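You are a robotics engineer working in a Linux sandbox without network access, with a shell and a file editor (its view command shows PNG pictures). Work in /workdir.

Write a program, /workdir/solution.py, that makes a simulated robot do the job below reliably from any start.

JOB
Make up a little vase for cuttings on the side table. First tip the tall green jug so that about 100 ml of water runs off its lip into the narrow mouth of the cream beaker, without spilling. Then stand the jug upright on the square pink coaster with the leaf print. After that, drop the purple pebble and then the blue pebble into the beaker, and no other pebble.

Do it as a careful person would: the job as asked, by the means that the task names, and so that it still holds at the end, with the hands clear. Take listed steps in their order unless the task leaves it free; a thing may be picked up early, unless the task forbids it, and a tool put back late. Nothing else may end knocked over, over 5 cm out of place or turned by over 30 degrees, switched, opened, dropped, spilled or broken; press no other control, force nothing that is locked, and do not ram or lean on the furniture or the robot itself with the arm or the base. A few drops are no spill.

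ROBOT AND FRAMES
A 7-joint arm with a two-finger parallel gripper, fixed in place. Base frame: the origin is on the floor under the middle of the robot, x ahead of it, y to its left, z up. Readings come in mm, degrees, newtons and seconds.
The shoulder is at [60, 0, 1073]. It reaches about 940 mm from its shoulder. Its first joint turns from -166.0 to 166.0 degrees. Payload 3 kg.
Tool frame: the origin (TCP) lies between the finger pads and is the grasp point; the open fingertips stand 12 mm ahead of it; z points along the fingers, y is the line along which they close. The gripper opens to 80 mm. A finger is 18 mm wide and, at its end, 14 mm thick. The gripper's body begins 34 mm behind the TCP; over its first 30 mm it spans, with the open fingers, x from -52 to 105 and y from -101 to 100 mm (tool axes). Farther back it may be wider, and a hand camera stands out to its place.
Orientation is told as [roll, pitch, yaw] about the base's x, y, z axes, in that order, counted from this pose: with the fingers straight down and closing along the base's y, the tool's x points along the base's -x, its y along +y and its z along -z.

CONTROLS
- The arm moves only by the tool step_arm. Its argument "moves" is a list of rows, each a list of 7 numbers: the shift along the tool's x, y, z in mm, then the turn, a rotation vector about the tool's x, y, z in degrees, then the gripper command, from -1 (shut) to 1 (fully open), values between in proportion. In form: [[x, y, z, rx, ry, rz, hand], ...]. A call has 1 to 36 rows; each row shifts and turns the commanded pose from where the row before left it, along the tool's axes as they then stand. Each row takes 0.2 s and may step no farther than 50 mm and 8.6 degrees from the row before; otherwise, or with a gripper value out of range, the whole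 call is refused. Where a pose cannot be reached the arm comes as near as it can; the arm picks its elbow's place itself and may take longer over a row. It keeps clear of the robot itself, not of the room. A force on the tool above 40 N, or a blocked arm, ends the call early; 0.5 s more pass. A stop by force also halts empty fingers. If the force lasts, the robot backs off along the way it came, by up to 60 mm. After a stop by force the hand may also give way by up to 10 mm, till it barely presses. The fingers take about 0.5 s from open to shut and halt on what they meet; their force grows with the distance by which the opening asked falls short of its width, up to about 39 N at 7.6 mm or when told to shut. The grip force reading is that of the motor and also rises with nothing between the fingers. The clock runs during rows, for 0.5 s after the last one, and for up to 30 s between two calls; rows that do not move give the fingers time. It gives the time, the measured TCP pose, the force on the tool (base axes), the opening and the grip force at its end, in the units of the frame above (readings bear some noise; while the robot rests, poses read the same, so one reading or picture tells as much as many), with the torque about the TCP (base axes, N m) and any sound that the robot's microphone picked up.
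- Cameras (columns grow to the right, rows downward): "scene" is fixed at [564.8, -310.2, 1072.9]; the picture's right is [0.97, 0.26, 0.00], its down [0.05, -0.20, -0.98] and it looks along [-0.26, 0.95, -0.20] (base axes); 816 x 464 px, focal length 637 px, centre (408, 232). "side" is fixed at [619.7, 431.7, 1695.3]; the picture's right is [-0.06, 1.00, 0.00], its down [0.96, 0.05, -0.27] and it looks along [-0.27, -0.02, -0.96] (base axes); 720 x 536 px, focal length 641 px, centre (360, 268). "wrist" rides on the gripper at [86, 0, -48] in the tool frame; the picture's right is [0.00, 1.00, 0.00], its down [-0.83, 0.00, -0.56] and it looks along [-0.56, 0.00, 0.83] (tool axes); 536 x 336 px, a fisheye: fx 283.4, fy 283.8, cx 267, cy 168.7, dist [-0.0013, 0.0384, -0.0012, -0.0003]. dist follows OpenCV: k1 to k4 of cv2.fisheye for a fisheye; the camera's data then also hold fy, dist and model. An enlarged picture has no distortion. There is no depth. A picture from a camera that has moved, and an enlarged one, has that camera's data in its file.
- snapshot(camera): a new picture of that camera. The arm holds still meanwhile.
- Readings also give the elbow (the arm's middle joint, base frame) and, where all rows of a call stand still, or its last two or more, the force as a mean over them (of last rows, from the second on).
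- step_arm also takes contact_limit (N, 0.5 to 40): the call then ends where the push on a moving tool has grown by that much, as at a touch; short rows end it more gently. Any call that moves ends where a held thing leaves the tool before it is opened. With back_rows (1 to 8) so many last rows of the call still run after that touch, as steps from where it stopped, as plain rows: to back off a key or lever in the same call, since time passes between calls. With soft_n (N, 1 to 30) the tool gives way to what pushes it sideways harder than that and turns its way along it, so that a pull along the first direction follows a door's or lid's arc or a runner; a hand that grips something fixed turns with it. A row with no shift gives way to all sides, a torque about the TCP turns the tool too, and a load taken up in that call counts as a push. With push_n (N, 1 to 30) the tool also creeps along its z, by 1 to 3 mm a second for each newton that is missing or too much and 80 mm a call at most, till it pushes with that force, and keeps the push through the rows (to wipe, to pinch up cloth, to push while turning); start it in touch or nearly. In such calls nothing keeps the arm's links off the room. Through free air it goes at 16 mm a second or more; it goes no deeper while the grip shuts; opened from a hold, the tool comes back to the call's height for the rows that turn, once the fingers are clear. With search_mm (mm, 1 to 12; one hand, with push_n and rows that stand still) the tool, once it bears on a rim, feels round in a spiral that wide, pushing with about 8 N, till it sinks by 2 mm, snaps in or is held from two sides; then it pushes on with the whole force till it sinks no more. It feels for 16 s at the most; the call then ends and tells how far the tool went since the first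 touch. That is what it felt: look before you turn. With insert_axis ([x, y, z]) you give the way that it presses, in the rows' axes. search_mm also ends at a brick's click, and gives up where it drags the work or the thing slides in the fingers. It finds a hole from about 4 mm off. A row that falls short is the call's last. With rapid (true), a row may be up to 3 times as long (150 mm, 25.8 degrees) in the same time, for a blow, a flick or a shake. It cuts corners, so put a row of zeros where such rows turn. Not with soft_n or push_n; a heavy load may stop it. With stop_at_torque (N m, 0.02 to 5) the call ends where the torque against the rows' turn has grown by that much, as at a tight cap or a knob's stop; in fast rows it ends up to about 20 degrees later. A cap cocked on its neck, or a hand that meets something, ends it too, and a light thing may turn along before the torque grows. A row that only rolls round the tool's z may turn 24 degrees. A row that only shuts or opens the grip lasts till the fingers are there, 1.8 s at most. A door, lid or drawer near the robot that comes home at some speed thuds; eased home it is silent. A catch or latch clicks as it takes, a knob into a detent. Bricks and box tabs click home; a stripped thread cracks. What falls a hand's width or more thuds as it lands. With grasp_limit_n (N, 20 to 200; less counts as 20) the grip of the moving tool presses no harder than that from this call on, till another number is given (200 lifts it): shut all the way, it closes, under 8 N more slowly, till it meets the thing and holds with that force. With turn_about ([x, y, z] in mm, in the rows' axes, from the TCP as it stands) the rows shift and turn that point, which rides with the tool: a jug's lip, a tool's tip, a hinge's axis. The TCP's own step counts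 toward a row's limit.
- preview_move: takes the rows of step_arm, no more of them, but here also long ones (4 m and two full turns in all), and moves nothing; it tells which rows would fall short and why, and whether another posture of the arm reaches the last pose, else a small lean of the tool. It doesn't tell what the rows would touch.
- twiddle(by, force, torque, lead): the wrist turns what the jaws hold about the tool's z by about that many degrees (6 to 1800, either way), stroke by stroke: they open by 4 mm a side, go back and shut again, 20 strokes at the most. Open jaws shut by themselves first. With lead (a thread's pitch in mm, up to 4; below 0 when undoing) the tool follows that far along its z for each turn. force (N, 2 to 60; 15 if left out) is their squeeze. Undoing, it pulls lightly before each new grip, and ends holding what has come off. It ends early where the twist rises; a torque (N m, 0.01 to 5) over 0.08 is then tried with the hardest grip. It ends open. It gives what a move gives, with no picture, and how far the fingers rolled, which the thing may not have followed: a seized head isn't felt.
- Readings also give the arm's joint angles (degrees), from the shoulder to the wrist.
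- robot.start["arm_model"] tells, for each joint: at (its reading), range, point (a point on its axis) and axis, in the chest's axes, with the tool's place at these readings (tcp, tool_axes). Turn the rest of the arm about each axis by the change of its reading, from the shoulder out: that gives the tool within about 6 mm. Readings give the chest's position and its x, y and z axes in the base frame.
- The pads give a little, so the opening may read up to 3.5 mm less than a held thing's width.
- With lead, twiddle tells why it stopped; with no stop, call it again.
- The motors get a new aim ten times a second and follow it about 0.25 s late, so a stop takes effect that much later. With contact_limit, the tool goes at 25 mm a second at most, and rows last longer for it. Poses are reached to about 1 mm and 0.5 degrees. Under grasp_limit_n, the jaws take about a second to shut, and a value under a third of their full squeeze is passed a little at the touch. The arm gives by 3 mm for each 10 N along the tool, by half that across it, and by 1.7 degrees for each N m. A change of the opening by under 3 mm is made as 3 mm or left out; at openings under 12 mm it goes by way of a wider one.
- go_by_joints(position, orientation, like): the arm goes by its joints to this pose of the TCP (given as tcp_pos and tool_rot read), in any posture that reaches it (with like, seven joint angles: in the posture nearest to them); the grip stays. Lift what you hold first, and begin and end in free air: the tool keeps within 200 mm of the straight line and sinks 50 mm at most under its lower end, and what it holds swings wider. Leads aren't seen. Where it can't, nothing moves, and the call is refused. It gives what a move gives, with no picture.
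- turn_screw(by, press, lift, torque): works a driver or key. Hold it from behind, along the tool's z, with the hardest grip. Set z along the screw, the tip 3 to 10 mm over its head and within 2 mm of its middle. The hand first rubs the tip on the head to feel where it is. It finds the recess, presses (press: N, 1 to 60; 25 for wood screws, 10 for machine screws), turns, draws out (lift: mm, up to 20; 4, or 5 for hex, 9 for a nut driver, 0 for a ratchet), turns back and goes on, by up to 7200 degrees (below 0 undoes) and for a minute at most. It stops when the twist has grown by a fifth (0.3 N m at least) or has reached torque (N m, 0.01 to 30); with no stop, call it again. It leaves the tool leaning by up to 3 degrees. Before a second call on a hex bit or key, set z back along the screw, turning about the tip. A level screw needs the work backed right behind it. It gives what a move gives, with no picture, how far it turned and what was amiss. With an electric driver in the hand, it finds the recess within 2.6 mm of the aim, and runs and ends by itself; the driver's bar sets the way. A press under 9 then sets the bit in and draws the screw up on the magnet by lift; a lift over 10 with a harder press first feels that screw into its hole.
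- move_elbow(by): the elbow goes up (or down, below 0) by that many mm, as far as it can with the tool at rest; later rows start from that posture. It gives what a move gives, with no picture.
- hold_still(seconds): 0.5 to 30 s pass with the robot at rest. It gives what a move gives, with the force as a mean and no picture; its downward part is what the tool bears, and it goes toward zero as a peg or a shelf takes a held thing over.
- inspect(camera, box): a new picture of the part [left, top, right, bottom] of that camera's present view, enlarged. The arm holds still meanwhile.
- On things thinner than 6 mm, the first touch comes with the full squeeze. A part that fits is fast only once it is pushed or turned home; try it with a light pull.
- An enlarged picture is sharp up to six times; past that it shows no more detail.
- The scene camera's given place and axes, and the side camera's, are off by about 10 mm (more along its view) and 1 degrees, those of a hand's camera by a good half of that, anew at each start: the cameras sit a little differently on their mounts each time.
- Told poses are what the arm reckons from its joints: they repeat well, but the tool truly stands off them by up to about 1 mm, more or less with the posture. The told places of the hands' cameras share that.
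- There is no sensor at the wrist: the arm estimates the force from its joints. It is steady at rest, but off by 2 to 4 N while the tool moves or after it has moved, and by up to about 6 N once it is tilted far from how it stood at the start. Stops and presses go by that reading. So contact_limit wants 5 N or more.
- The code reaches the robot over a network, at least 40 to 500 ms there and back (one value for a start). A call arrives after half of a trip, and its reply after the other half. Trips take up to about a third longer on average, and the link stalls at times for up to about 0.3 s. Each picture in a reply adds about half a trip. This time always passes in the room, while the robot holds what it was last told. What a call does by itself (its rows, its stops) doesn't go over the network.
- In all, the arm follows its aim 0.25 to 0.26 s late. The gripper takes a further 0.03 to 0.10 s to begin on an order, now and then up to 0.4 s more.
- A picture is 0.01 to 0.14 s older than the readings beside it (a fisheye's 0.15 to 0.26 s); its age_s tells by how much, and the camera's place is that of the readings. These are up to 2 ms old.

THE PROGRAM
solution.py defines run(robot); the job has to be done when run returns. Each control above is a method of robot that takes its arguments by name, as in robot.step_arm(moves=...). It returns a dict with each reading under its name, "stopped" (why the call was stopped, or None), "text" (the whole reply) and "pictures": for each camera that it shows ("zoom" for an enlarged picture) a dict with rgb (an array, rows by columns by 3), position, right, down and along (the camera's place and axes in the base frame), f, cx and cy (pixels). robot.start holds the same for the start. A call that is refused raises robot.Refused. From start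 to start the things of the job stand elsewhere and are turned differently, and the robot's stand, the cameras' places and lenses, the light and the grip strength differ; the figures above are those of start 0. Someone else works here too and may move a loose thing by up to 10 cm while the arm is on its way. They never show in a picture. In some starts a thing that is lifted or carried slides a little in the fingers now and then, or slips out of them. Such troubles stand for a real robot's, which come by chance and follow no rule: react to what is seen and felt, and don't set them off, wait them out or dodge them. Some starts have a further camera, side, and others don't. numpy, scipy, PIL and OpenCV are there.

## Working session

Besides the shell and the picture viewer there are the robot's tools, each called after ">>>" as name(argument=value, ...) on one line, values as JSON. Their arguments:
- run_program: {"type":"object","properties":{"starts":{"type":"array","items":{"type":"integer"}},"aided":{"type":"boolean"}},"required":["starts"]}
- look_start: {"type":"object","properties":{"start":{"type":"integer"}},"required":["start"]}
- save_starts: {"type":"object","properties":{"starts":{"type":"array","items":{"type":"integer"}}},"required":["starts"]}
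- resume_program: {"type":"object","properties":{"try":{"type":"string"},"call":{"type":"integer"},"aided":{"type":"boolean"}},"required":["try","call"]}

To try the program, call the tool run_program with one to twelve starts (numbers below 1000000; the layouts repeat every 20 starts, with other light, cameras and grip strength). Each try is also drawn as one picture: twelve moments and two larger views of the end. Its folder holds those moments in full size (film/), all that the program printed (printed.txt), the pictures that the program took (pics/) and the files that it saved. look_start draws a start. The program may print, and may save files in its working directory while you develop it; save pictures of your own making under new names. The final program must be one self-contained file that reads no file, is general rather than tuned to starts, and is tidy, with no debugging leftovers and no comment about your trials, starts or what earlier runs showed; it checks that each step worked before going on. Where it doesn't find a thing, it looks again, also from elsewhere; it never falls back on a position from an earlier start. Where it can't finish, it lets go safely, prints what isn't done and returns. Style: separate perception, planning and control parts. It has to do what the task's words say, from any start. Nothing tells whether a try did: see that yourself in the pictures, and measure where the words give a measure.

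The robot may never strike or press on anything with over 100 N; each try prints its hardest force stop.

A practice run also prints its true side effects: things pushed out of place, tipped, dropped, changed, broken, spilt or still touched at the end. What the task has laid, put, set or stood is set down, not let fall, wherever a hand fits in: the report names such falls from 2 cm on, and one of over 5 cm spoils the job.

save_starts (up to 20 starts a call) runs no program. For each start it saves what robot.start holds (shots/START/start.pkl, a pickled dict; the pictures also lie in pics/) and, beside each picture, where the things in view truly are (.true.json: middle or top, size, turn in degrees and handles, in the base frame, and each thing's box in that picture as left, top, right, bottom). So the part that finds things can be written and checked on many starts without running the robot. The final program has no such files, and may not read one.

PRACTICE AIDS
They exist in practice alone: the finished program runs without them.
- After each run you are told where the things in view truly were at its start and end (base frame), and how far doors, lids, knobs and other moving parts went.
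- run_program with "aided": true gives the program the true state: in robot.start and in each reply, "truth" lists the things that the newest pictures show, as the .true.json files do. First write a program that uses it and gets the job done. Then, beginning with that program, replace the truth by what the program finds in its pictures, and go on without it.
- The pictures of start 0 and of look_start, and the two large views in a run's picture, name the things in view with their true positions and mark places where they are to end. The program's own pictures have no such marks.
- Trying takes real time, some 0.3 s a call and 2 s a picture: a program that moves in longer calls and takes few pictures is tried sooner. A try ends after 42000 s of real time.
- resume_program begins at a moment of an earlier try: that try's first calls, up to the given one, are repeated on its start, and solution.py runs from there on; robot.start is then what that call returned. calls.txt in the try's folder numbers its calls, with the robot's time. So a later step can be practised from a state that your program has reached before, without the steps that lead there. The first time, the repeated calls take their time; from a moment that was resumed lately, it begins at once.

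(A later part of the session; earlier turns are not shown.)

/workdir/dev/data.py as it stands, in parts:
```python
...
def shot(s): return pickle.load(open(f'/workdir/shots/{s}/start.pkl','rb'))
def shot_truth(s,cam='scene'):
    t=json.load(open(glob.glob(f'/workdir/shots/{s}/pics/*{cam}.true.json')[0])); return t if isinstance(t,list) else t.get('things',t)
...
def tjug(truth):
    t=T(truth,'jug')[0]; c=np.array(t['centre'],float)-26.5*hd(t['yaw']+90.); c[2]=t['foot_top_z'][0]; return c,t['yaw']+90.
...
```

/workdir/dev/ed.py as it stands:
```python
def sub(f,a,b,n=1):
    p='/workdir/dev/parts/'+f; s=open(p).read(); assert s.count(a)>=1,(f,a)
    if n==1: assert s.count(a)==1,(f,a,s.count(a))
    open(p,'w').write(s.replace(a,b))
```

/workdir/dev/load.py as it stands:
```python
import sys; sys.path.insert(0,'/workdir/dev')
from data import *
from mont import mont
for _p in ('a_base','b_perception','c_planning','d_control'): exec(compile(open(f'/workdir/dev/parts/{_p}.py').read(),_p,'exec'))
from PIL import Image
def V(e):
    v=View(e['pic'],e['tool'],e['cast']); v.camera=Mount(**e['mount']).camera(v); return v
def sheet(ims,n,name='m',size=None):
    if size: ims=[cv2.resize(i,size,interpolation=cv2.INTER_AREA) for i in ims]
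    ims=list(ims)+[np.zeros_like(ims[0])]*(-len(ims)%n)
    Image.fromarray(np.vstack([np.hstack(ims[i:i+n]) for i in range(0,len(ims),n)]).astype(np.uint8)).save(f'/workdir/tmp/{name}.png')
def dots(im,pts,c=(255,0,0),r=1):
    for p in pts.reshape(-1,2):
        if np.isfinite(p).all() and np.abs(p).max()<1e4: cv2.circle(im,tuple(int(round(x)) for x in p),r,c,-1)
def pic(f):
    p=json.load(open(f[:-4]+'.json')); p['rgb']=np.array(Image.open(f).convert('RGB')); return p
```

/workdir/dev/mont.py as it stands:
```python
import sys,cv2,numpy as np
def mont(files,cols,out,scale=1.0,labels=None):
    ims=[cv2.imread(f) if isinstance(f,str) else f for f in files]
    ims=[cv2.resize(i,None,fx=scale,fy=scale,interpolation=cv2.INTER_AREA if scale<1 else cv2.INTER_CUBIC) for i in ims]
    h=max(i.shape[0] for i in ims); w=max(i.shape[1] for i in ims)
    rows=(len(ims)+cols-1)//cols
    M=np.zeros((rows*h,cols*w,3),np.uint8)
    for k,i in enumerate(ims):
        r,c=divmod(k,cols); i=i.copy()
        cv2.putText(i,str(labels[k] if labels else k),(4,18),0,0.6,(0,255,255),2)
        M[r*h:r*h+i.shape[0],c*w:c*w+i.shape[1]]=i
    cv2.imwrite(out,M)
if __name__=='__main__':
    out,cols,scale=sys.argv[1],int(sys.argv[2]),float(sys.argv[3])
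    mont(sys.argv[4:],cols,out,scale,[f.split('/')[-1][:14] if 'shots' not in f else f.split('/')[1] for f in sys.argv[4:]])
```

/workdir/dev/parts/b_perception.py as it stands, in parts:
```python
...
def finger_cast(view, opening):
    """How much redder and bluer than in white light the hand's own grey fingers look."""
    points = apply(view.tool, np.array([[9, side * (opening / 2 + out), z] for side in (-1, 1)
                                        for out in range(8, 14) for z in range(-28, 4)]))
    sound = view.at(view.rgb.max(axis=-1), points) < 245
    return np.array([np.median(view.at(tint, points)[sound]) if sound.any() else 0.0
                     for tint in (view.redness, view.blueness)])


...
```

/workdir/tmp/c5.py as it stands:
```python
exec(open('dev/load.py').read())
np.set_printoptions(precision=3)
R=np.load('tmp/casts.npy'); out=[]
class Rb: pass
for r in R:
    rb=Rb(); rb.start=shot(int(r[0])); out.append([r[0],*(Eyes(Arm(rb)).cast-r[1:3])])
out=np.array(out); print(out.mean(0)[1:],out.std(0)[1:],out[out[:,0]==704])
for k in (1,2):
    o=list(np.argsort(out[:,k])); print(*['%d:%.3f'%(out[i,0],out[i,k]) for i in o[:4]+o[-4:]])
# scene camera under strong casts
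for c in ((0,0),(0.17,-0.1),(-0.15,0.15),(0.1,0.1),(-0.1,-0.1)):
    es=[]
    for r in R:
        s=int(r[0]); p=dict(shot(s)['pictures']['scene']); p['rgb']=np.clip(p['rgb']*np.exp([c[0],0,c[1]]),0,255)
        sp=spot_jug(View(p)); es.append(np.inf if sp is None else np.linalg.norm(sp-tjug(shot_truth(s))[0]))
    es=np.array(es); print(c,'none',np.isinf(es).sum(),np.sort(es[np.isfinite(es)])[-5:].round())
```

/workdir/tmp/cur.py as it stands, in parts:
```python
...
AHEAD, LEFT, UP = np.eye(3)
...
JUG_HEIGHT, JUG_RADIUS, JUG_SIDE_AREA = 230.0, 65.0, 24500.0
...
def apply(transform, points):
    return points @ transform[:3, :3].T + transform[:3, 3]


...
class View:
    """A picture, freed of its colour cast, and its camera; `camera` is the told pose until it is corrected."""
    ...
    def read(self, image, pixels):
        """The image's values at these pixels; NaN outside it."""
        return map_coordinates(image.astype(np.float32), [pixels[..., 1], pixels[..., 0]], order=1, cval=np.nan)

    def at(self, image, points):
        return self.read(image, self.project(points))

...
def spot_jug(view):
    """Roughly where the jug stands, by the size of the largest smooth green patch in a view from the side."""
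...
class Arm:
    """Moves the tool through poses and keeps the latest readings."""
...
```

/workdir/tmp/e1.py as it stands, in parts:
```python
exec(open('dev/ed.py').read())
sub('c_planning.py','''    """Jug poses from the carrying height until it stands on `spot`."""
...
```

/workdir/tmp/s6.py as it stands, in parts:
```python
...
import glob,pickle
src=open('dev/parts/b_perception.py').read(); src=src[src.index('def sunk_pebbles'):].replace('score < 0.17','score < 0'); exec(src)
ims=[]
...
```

```bash
cd /workdir && cat > tmp/c6.py <<'EOF'
exec(open('dev/load.py').read())
np.set_printoptions(precision=3)
R=np.load('tmp/casts.npy')
class Rb: pass
views=[]
for r in R:
    rb=Rb(); rb.start=shot(int(r[0])); a=Arm(rb); views.append((View(a.readings['pictures']['wrist'],a.tool),a.opening))
def fc(view,opening,cells,x=9):
    points = apply(view.tool, np.array([[x, side * (opening / 2 + out), z] for side in (-1, 1) for out,z in cells]))
    sound = view.at(view.rgb.max(axis=-1), points) < 245
    return np.array([np.median(view.at(tint, points)[sound]) if sound.any() else 0.0 for tint in (view.redness, view.blueness)]), sound.mean()
V_={'cur':[(o,z) for o in range(8,14) for z in range(-28,4)],
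 'a':[(o,z) for o in range(4,10) for z in range(-28,4)],
 'b':[(o,z) for o in range(12,21) for z in range(-28,-15)],
 'c':[(o-z/4,z) for o in range(5,10) for z in range(-28,6)],
 'd':[(o-z/4,z) for o in range(4,8) for z in range(-28,6)],
 'e':[(o,z) for o in range(8,16) for z in range(-28,-12)],
 'f':[(o,z) for o in range(4,9) for z in range(-6,8)],
 'g':[(o-z/3,z) for o in range(5,10) for z in range(-28,6)],
}
for k,c in V_.items():
    res=[fc(v,o,c) for v,o in views]
    e=np.array([x[0] for x in res])-R[:,1:3]
    print(k,e.mean(0),e.std(0),e.min(0),e.max(0),R[np.abs(e).max(1).argmax(),0],min(x[1] for x in res))
es=[]
for r in R:
    s=int(r[0]); sp=spot_jug(View(shot(s)['pictures']['scene'])); es.append(np.inf if sp is None else np.linalg.norm(sp-tjug(shot_truth(s))[0]))
es=np.array(es); o=np.argsort(es)[-8:]; print(R[o,0],es[o])
EOF
python3 tmp/c6.py
```

```text
cur [-0.005  0.008] [0.019 0.012] [-0.048 -0.025] [0.108 0.042] 1071.0 0.2916666666666667
a [-0.002  0.006] [0.016 0.012] [-0.047 -0.028] [0.044 0.046] 1043.0 0.3567708333333333
b [-0.01  0.01] [0.014 0.013] [-0.052 -0.025] [0.043 0.051] 1043.0 0.0
c [-0.002  0.007] [0.019 0.012] [-0.051 -0.027] [0.098 0.042] 1071.0 0.3
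d [-0.001  0.006] [0.017 0.012] [-0.049 -0.029] [0.056 0.042] 1071.0 0.3161764705882353
e [-0.01   0.011] [0.016 0.013] [-0.054 -0.025] [0.043 0.057] 1071.0 0.0625
f [0.009 0.001] [0.02  0.017] [-0.041 -0.13 ] [0.08  0.047] 1003.0 0.5142857142857142
g [-0.003  0.007] [0.019 0.013] [-0.048 -0.027] [0.094 0.042] 1071.0 0.2911764705882353
[1098.   15. 1090. 1000. 1056. 1050. 1002. 1116.] [101.513 105.476 121.994 123.554 131.901 135.272 198.573 346.573]
```

```bash
cd /workdir && cat > tmp/c7.py <<'EOF'
exec(open('dev/load.py').read())
ims=[]
for s in (1116,1002,1056,1050):
    view=View(shot(s)['pictures']['scene'])
    smooth = cv2.GaussianBlur(view.light, (0, 0), 1.0)
    grain = cv2.blur(np.abs(cv2.Laplacian(smooth, cv2.CV_32F)) / (smooth + 20), (7, 7))
    redness, blueness = (cv2.blur(tint, (3, 3)) for tint in (view.redness, view.blueness))
    for leeway in (0.4, 0.1):
        grey = (np.abs(redness) < 2 * leeway) & (np.abs(redness + blueness) < leeway) & (np.abs(view.light - 165) < 70)
        print(s,grey.mean(),np.median(redness[grey]),np.median(blueness[grey]))
        redness, blueness = (tint - np.median(tint[grey]) for tint in (redness, blueness))
    green = (redness < -0.08) & (blueness < -0.02) & (blueness > -0.3)
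    im=view.rgb.copy(); ims.append(im.copy()); im[green]=(0,255,0); im[cv2.erode((green & (grain < 0.012)).astype(np.uint8), np.ones((11, 11)))>0]=(255,0,0); ims.append(im)
    print(spot_jug(view),tjug(shot_truth(s))[0])
sheet(ims,2,size=(612,348))
EOF
python3 tmp/c7.py
```

```text
1116 0.5818410877281948 0.029334303 -0.10061565
1116 0.48937996534820827 0.00053503364 0.006779
[272.5 262.5 546.9] [587.6 243.6 690. ]
1002 0.4520870309330629 0.03681635 -0.0076329187
1002 0.3881423258958756 0.0012895502 0.0032492303
[656.3 226.1 609.2] [564.7 382.7 690. ]
1056 0.5868698233603786 0.03321605 -0.052005563
1056 0.4722098968897904 -0.002655629 0.016906096
[485.9 263.9 608.5] [587.6 243.6 690. ]
1050 0.5718337981744422 -0.014385162 0.032078784
1050 0.5080449205544286 0.0011183158 0.0045698024
[617.5 218.2 622.5] [513.7 272.7 690. ]
```

View /workdir/tmp/m.png

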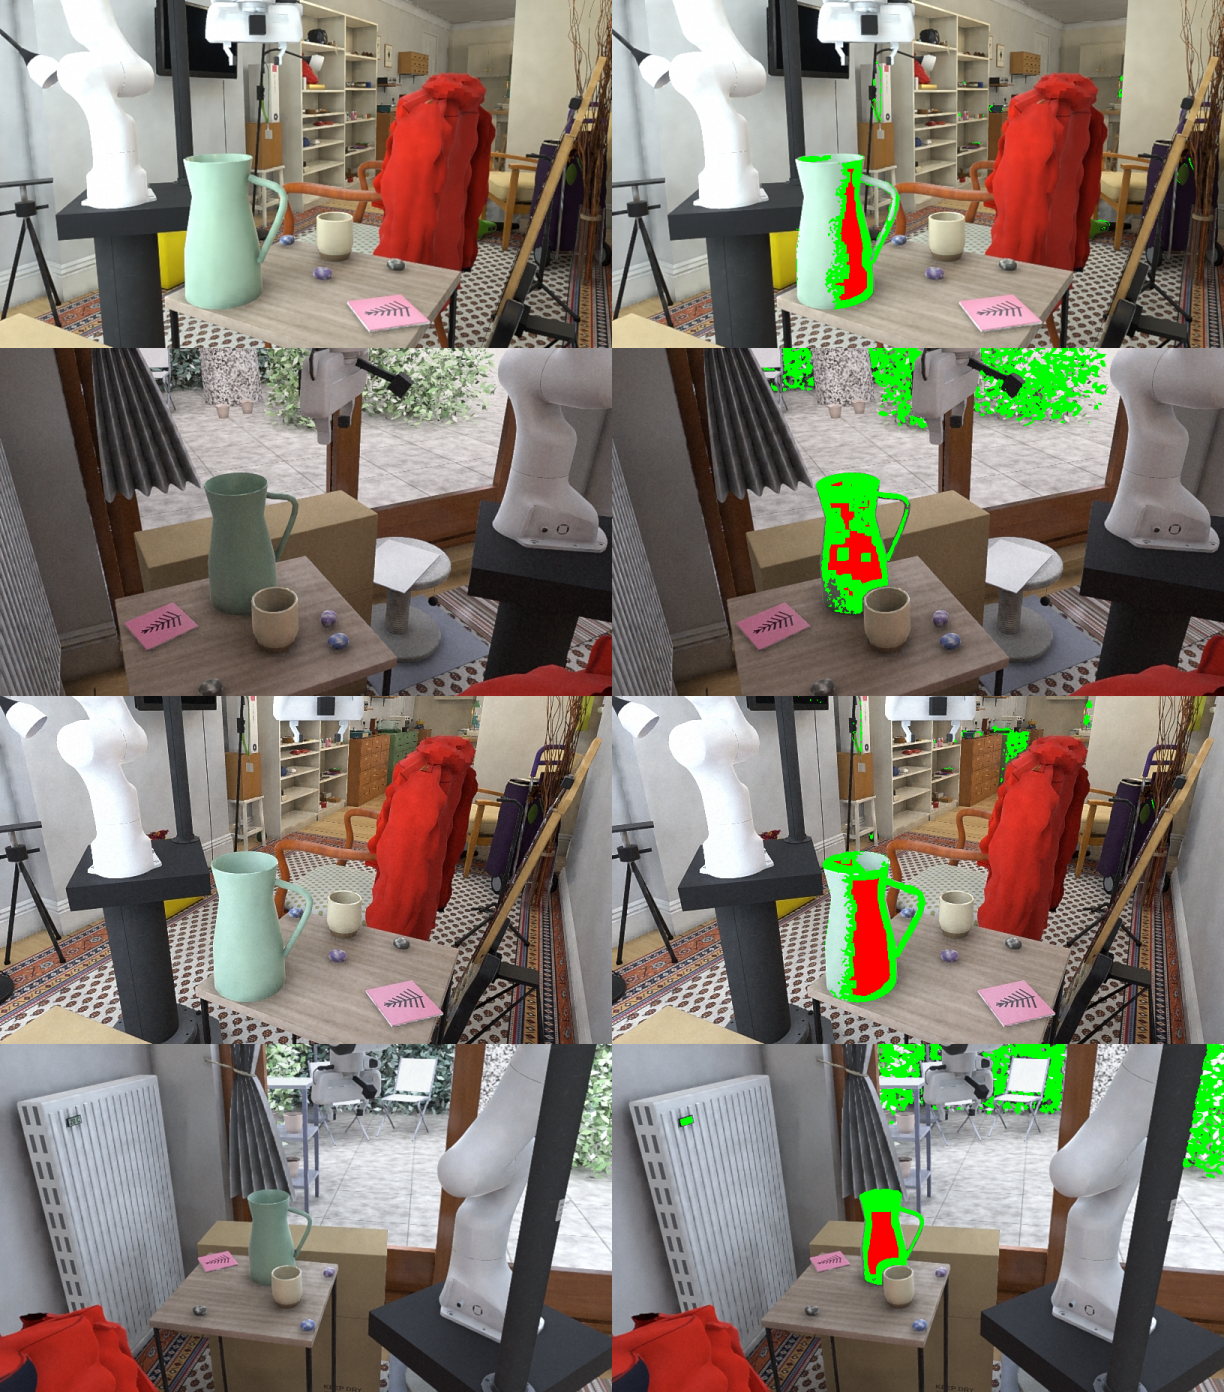

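```bash
cd /workdir && cat > tmp/c8.py <<'EOF'
exec(open('dev/load.py').read())
R=np.load('tmp/casts.npy')
D=[]
for r in R:
    s=int(r[0]); view=View(shot(s)['pictures']['scene'])
    smooth = cv2.GaussianBlur(view.light, (0, 0), 1.0)
    grain = cv2.blur(np.abs(cv2.Laplacian(smooth, cv2.CV_32F)) / (smooth + 20), (7, 7))
    redness, blueness = (cv2.blur(tint, (3, 3)) for tint in (view.redness, view.blueness))
    for leeway in (0.4, 0.1):
        grey = (np.abs(redness) < 2 * leeway) & (np.abs(redness + blueness) < leeway) & (np.abs(view.light - 165) < 70)
        redness, blueness = (tint - np.median(tint[grey]) for tint in (redness, blueness))
    D.append((s,view,grain,redness,blueness,tjug(shot_truth(s))[0]))
def sp(view,grain,green,g=0.012,area=24500):
    count, labels, stats, _ = cv2.connectedComponentsWithStats(cv2.erode((green & (grain < g)).astype(np.uint8), np.ones((11, 11))))
    if count < 2 or stats[1:, cv2.CC_STAT_AREA].max() < 400: return np.full(3,1e4)
    seed = (labels == 1 + stats[1:, cv2.CC_STAT_AREA].argmax()).astype(np.uint8)
    rows, columns = np.nonzero(cv2.dilate(seed, np.ones((25, 25))) & green)
    ray = np.r_[(np.array([columns.mean(), rows.mean()]) - view.centre) / view.focal, 1.0]
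    depth = view.focal[0] * np.sqrt(area * np.linalg.norm(ray) / len(rows))
    return apply(view.camera, ray * depth) - UP * 0.47 * JUG_HEIGHT
for name,f in {'cur':lambda r,b:(r<-0.08)&(b<-0.02)&(b>-0.3),'a':lambda r,b:(r<-0.08)&(b<0.04)&(b>-0.3),'b':lambda r,b:(r<-0.06)&(b<0.04)&(b>-0.3)&(r+b<-0.1),
   'c':lambda r,b:(r<-0.04)&(b<0.05)&(b>-0.3)&(r+b<-0.1)&(r+0.3*b<-0.08),'d':lambda r,b:(r<-0.05)&(b<0.05)&(b>-0.3)&(r+b<-0.08)}.items():
  for g in (0.012,0.016):
    P=np.array([sp(v,gr,f(r,b),g)-t for s,v,gr,r,b,t in D]); e=np.linalg.norm(P,axis=1); o=np.argsort(e)[-6:]
    print(name,g,np.median(e).round(),[(D[i][0],int(e[i])) for i in o],P[:,2].min().round(),P[:,2].mean().round(),P[:,2].max().round())
EOF
python3 tmp/c8.py
```

```text
cur 0.012 28.0 [(1090, 121), (1000, 123), (1056, 131), (1050, 135), (1002, 198), (1116, 346)] -143.0 -15.0 27.0
cur 0.016 29.0 [(1002, 89), (15, 100), (1090, 114), (1050, 123), (1056, 130), (1116, 345)] -143.0 -11.0 31.0
a 0.012 28.0 [(1098, 101), (15, 105), (1090, 121), (1000, 123), (1050, 135), (1002, 198)] -81.0 -13.0 27.0
a 0.016 28.0 [(1098, 83), (1031, 83), (1002, 89), (15, 100), (1090, 114), (1050, 123)] -61.0 -10.0 31.0
b 0.012 30.0 [(1098, 89), (15, 91), (1000, 100), (1090, 113), (1050, 114), (1002, 128)] -60.0 -10.0 30.0
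b 0.016 31.0 [(10, 71), (1103, 71), (1031, 75), (15, 85), (1050, 101), (1090, 105)] -53.0 -7.0 34.0
c 0.012 31.0 [(1098, 84), (15, 86), (1000, 98), (1050, 105), (1090, 110), (1002, 112)] -57.0 -9.0 29.0
c 0.016 33.0 [(7, 67), (1103, 71), (1031, 72), (15, 80), (1050, 93), (1090, 102)] -50.0 -6.0 34.0
d 0.012 31.0 [(1098, 85), (15, 86), (1000, 98), (1050, 107), (1090, 109), (1002, 113)] -57.0 -8.0 31.0
d 0.016 33.0 [(7, 68), (1031, 71), (1103, 79), (15, 80), (1050, 94), (1090, 102)] -51.0 -5.0 36.0
```

```bash
cd /workdir && cat dev/ed.py; python3 - <<'EOF'
exec(open('dev/ed.py').read())
sub('b_perception.py',"green = (redness < -0.08) & (blueness < -0.02) & (blueness > -0.3)","green = (redness < -0.06) & (redness + blueness < -0.1) & (blueness < 0.04) & (blueness > -0.3)")
sub('b_perception.py',"(grain < 0.012)","(grain < 0.016)")
sub('b_perception.py',"for out in range(8, 14) for z","for out in range(4, 10) for z")
EOF
python3 tmp/c5.py; cat tmp/c1.py; cat dev/parts/z_dev.py; ls dev; ls -d runs/* 2>/dev/null | tail -15; ls
```

```text
def sub(f,a,b,n=1):
    p='/workdir/dev/parts/'+f; s=open(p).read(); assert s.count(a)>=1,(f,a)
    if n==1: assert s.count(a)==1,(f,a,s.count(a))
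    open(p,'w').write(s.replace(a,b))
[-0.002  0.006] [0.016 0.012] [[704.      0.023  -0.013]]
1043:-0.047 1023:-0.040 1:-0.034 1083:-0.030 1101:0.031 1055:0.038 1100:0.042 1065:0.044
1044:-0.028 1064:-0.020 1056:-0.018 1100:-0.018 1039:0.026 1102:0.029 1071:0.042 1055:0.046
(0, 0) none 0 [ 72.  76.  86. 102. 106.]
(0.17, -0.1) none 0 [511. 532. 537. 542. 875.]
(-0.15, 0.15) none 0 [ 74.  78.  88. 106. 106.]
(0.1, 0.1) none 0 [404. 542. 575. 684. 895.]
(-0.1, -0.1) none 0 [ 74.  78.  90. 106. 107.]
exec(open('dev/load.py').read())
np.set_printoptions(precision=3)
spot=spot_jug(View(pic('runs/142_start704/pics/000_scene.png'))); true=np.array([468,284,690.])-26.5*heading(49.); print(spot,true)
for f in sorted(glob.glob('runs/142_start704/pics/0*_wrist.png'))[1:]:
    v=View(pic(f)); g=level_grid(np.array([450,420,690.]),60)
    cast=np.array([np.nanmedian(v.at(v.redness,g)),np.nanmedian(v.at(v.blueness,g))])-WOOD_TINT
    o=[]
    for c in ((0,0),cast):
        v=View(pic(f),None,c)
        t,s=max((search(v,JUG,spot+UP*r,150) for r in range(-90,91,10)),key=lambda x:x[1]); t=JUG.handle_seen(v,t); t,sh=refine(v,JUG,t,rise=20.)
        o.append('%.2f %.2f %s y%d'%(s,sh,(place(t)-true).round(),yaw_of(t)))
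    print(f[-13:-10],cast,o)


# ---- DEV HOOKS (not in the final program)
import pickle, sys, time, traceback
LOG=[]; NOTES=[]
def _who():
    f=sys._getframe(2); names=[]
    while f is not None:
        if f.f_code.co_name not in ('call','look','zoom','scene','look_down','<lambda>','run','_run','w','<genexpr>','<listcomp>') and 'solution' in f.f_code.co_filename+str(f.f_globals.get('__name__')) or f.f_globals is globals() and f.f_code.co_name not in ('call','look','zoom','scene','look_down','<lambda>','run','_run','w'): names.append(f.f_code.co_name)
        f=f.f_back
    return '/'.join(names[::-1])
_call=Arm.call
def _logged(self,control,**a):
    r=_call(self,control,**a)
    if control in ('snapshot','inspect'):
        LOG.append(dict(tag=_who()+('/zoom' if control=='inspect' else ''),pic=list(r['pictures'].values())[0],cam=a['camera'],truth=r.get('truth'),tool=self.tool,t=self.readings['time_s'],
                        opening=self.opening,force=self.readings['gripper_force'],q=self.readings['joint angles'],held=JOB.held,mount=vars(JOB.eyes.mount),cast=JOB.eyes.cast,things={k.name:v.copy() for k,v in JOB.things.items()}))
    elif r['stopped']: print('STOP',_who(),r['time_s'],r['stopped'][:90])
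    return r
Arm.call=_logged
_tinit=Trouble.__init__
def _t(self,*a): _tinit(self,*a); print('trouble@',_who(),round(JOB.arm.readings['time_s']),str(a[0])[:70])
Trouble.__init__=_t
_jinit=Job.__init__
def _j(self,robot):
    global JOB; JOB=self; _jinit(self,robot)
Job.__init__=_j
def note(**k): NOTES.append(dict(k,t=JOB.arm.readings['time_s'],n=len(LOG)))
def wrapm(cls,name,after):
    f=getattr(cls,name)
    def w(self,*a,**k):
        r=f(self,*a,**k); after(self,r,*a); return r
    setattr(cls,name,w)
wrapm(Job,'gauge_jug',lambda s,r:(note(kind='fill',ml=r),print('fill',round(r),len(s.things),end='; ')))
wrapm(Job,'gauge_beaker',lambda s,r:(note(kind='level',ml=r[0]),print('lvl',round(r[0]),end='; ')))
wrapm(Job,'pour_portion',lambda s,r,w,t:r is not None and (note(kind='portion',tilts=r,wanted=w,ml=s.flow.ml),print('pour',round(s.flow.ml),round(w),round(r[0],1),round(r.max(),1),end='; ')))
_rg=Job.regrip
def _regrip(s): print('REGRIP',np.round(place(inverse(s.held))-s.pinch,1),end='; '); _rg(s)
Job.regrip=_regrip
wrapm(Job,'pebble_went_in',lambda s,r,*a:print('in',int(r),[(np.round(o[:2]).astype(int).tolist(),int(f)) for o,f in s.sunk],end='; '))
_run=run
def run(robot):
    try: _run(robot)
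    except Exception: print(traceback.format_exc()[-900:])
    finally: pickle.dump((LOG,NOTES),open('dev.pkl','wb')); print('t',JOB.arm.readings['time_s'],'F',max(e['force'] for e in LOG))
__pycache__
aided_job.py
build.sh
calib.py
data.py
dry.py
ed.py
exp1.py
exp2.py
exp3.py
exp4.py
expn.txt
expvar.txt
kin.py
last.sh
lib.py
load.py
mont.py
parts
plantest.py
res.py
res306.py
res9.py
res_drop.py
resume.py
resvar.txt
shapefit.py
showlog.py
strat.py
weak.py
runs/139_start614
runs/140_start614
runs/141_start614
runs/142_start700
runs/142_start701
runs/142_start702
runs/142_start703
runs/142_start704
runs/142_start705
runs/142_start706
runs/142_start707
runs/142_start708
runs/142_start709
runs/142_start710
runs/142_start711
__pycache__
dev
pics
runs
shots
solution.py
start0
tmp
```

```bash
cd /workdir && python3 - <<'EOF'
exec(open('dev/ed.py').read())
sub('b_perception.py',"    green = (redness < -0.06) & (redness + blueness < -0.1) & (blueness < 0.04) & (blueness > -0.3)\n","    green = (redness < -0.06) & (redness + blueness < -0.1) & (blueness < 0.04) & (blueness > -0.3)\n    green &= view.rgb[..., 0] < 245\n")
EOF
python3 tmp/c5.py; python3 tmp/c1.py
```

```text
[-0.002  0.006] [0.016 0.012] [[704.      0.023  -0.013]]
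1043:-0.047 1023:-0.040 1:-0.034 1083:-0.030 1101:0.031 1055:0.038 1100:0.042 1065:0.044
1044:-0.028 1064:-0.020 1056:-0.018 1100:-0.018 1039:0.026 1102:0.029 1071:0.042 1055:0.046
(0, 0) none 0 [ 72.  76.  86. 102. 106.]
(0.17, -0.1) none 0 [ 83.  83. 102. 107. 800.]
(-0.15, 0.15) none 0 [ 74.  78.  88. 106. 106.]
(0.1, 0.1) none 0 [ 82.  82. 100. 105. 432.]
(-0.1, -0.1) none 0 [ 74.  78.  90. 106. 107.]
[410.596 284.454 679.499] [450.614 264.    690.   ]
004 [ 0.153 -0.079] ['0.83 0.40 [-1.  1.  7.] y49', '0.93 0.96 [-2.  1.  8.] y49']
008 [ 0.168 -0.089] ['0.87 0.64 [4. 3. 8.] y49', '0.93 0.92 [4. 2. 8.] y49']
011 [ 0.169 -0.089] ['0.87 0.59 [4. 2. 7.] y49', '0.95 0.98 [4. 1. 7.] y49']
015 [ 0.169 -0.09 ] ['0.86 0.70 [ 4. -2.  8.] y49', '0.93 0.92 [ 4. -2.  7.] y49']
018 [ 0.169 -0.09 ] ['0.87 0.57 [ 4. -2.  7.] y48', '0.95 0.99 [ 4. -3.  7.] y49']
022 [ 0.152 -0.078] ['0.81 0.50 [-2.  1.  7.] y49', '0.93 0.93 [-2.  1.  8.] y49']
```

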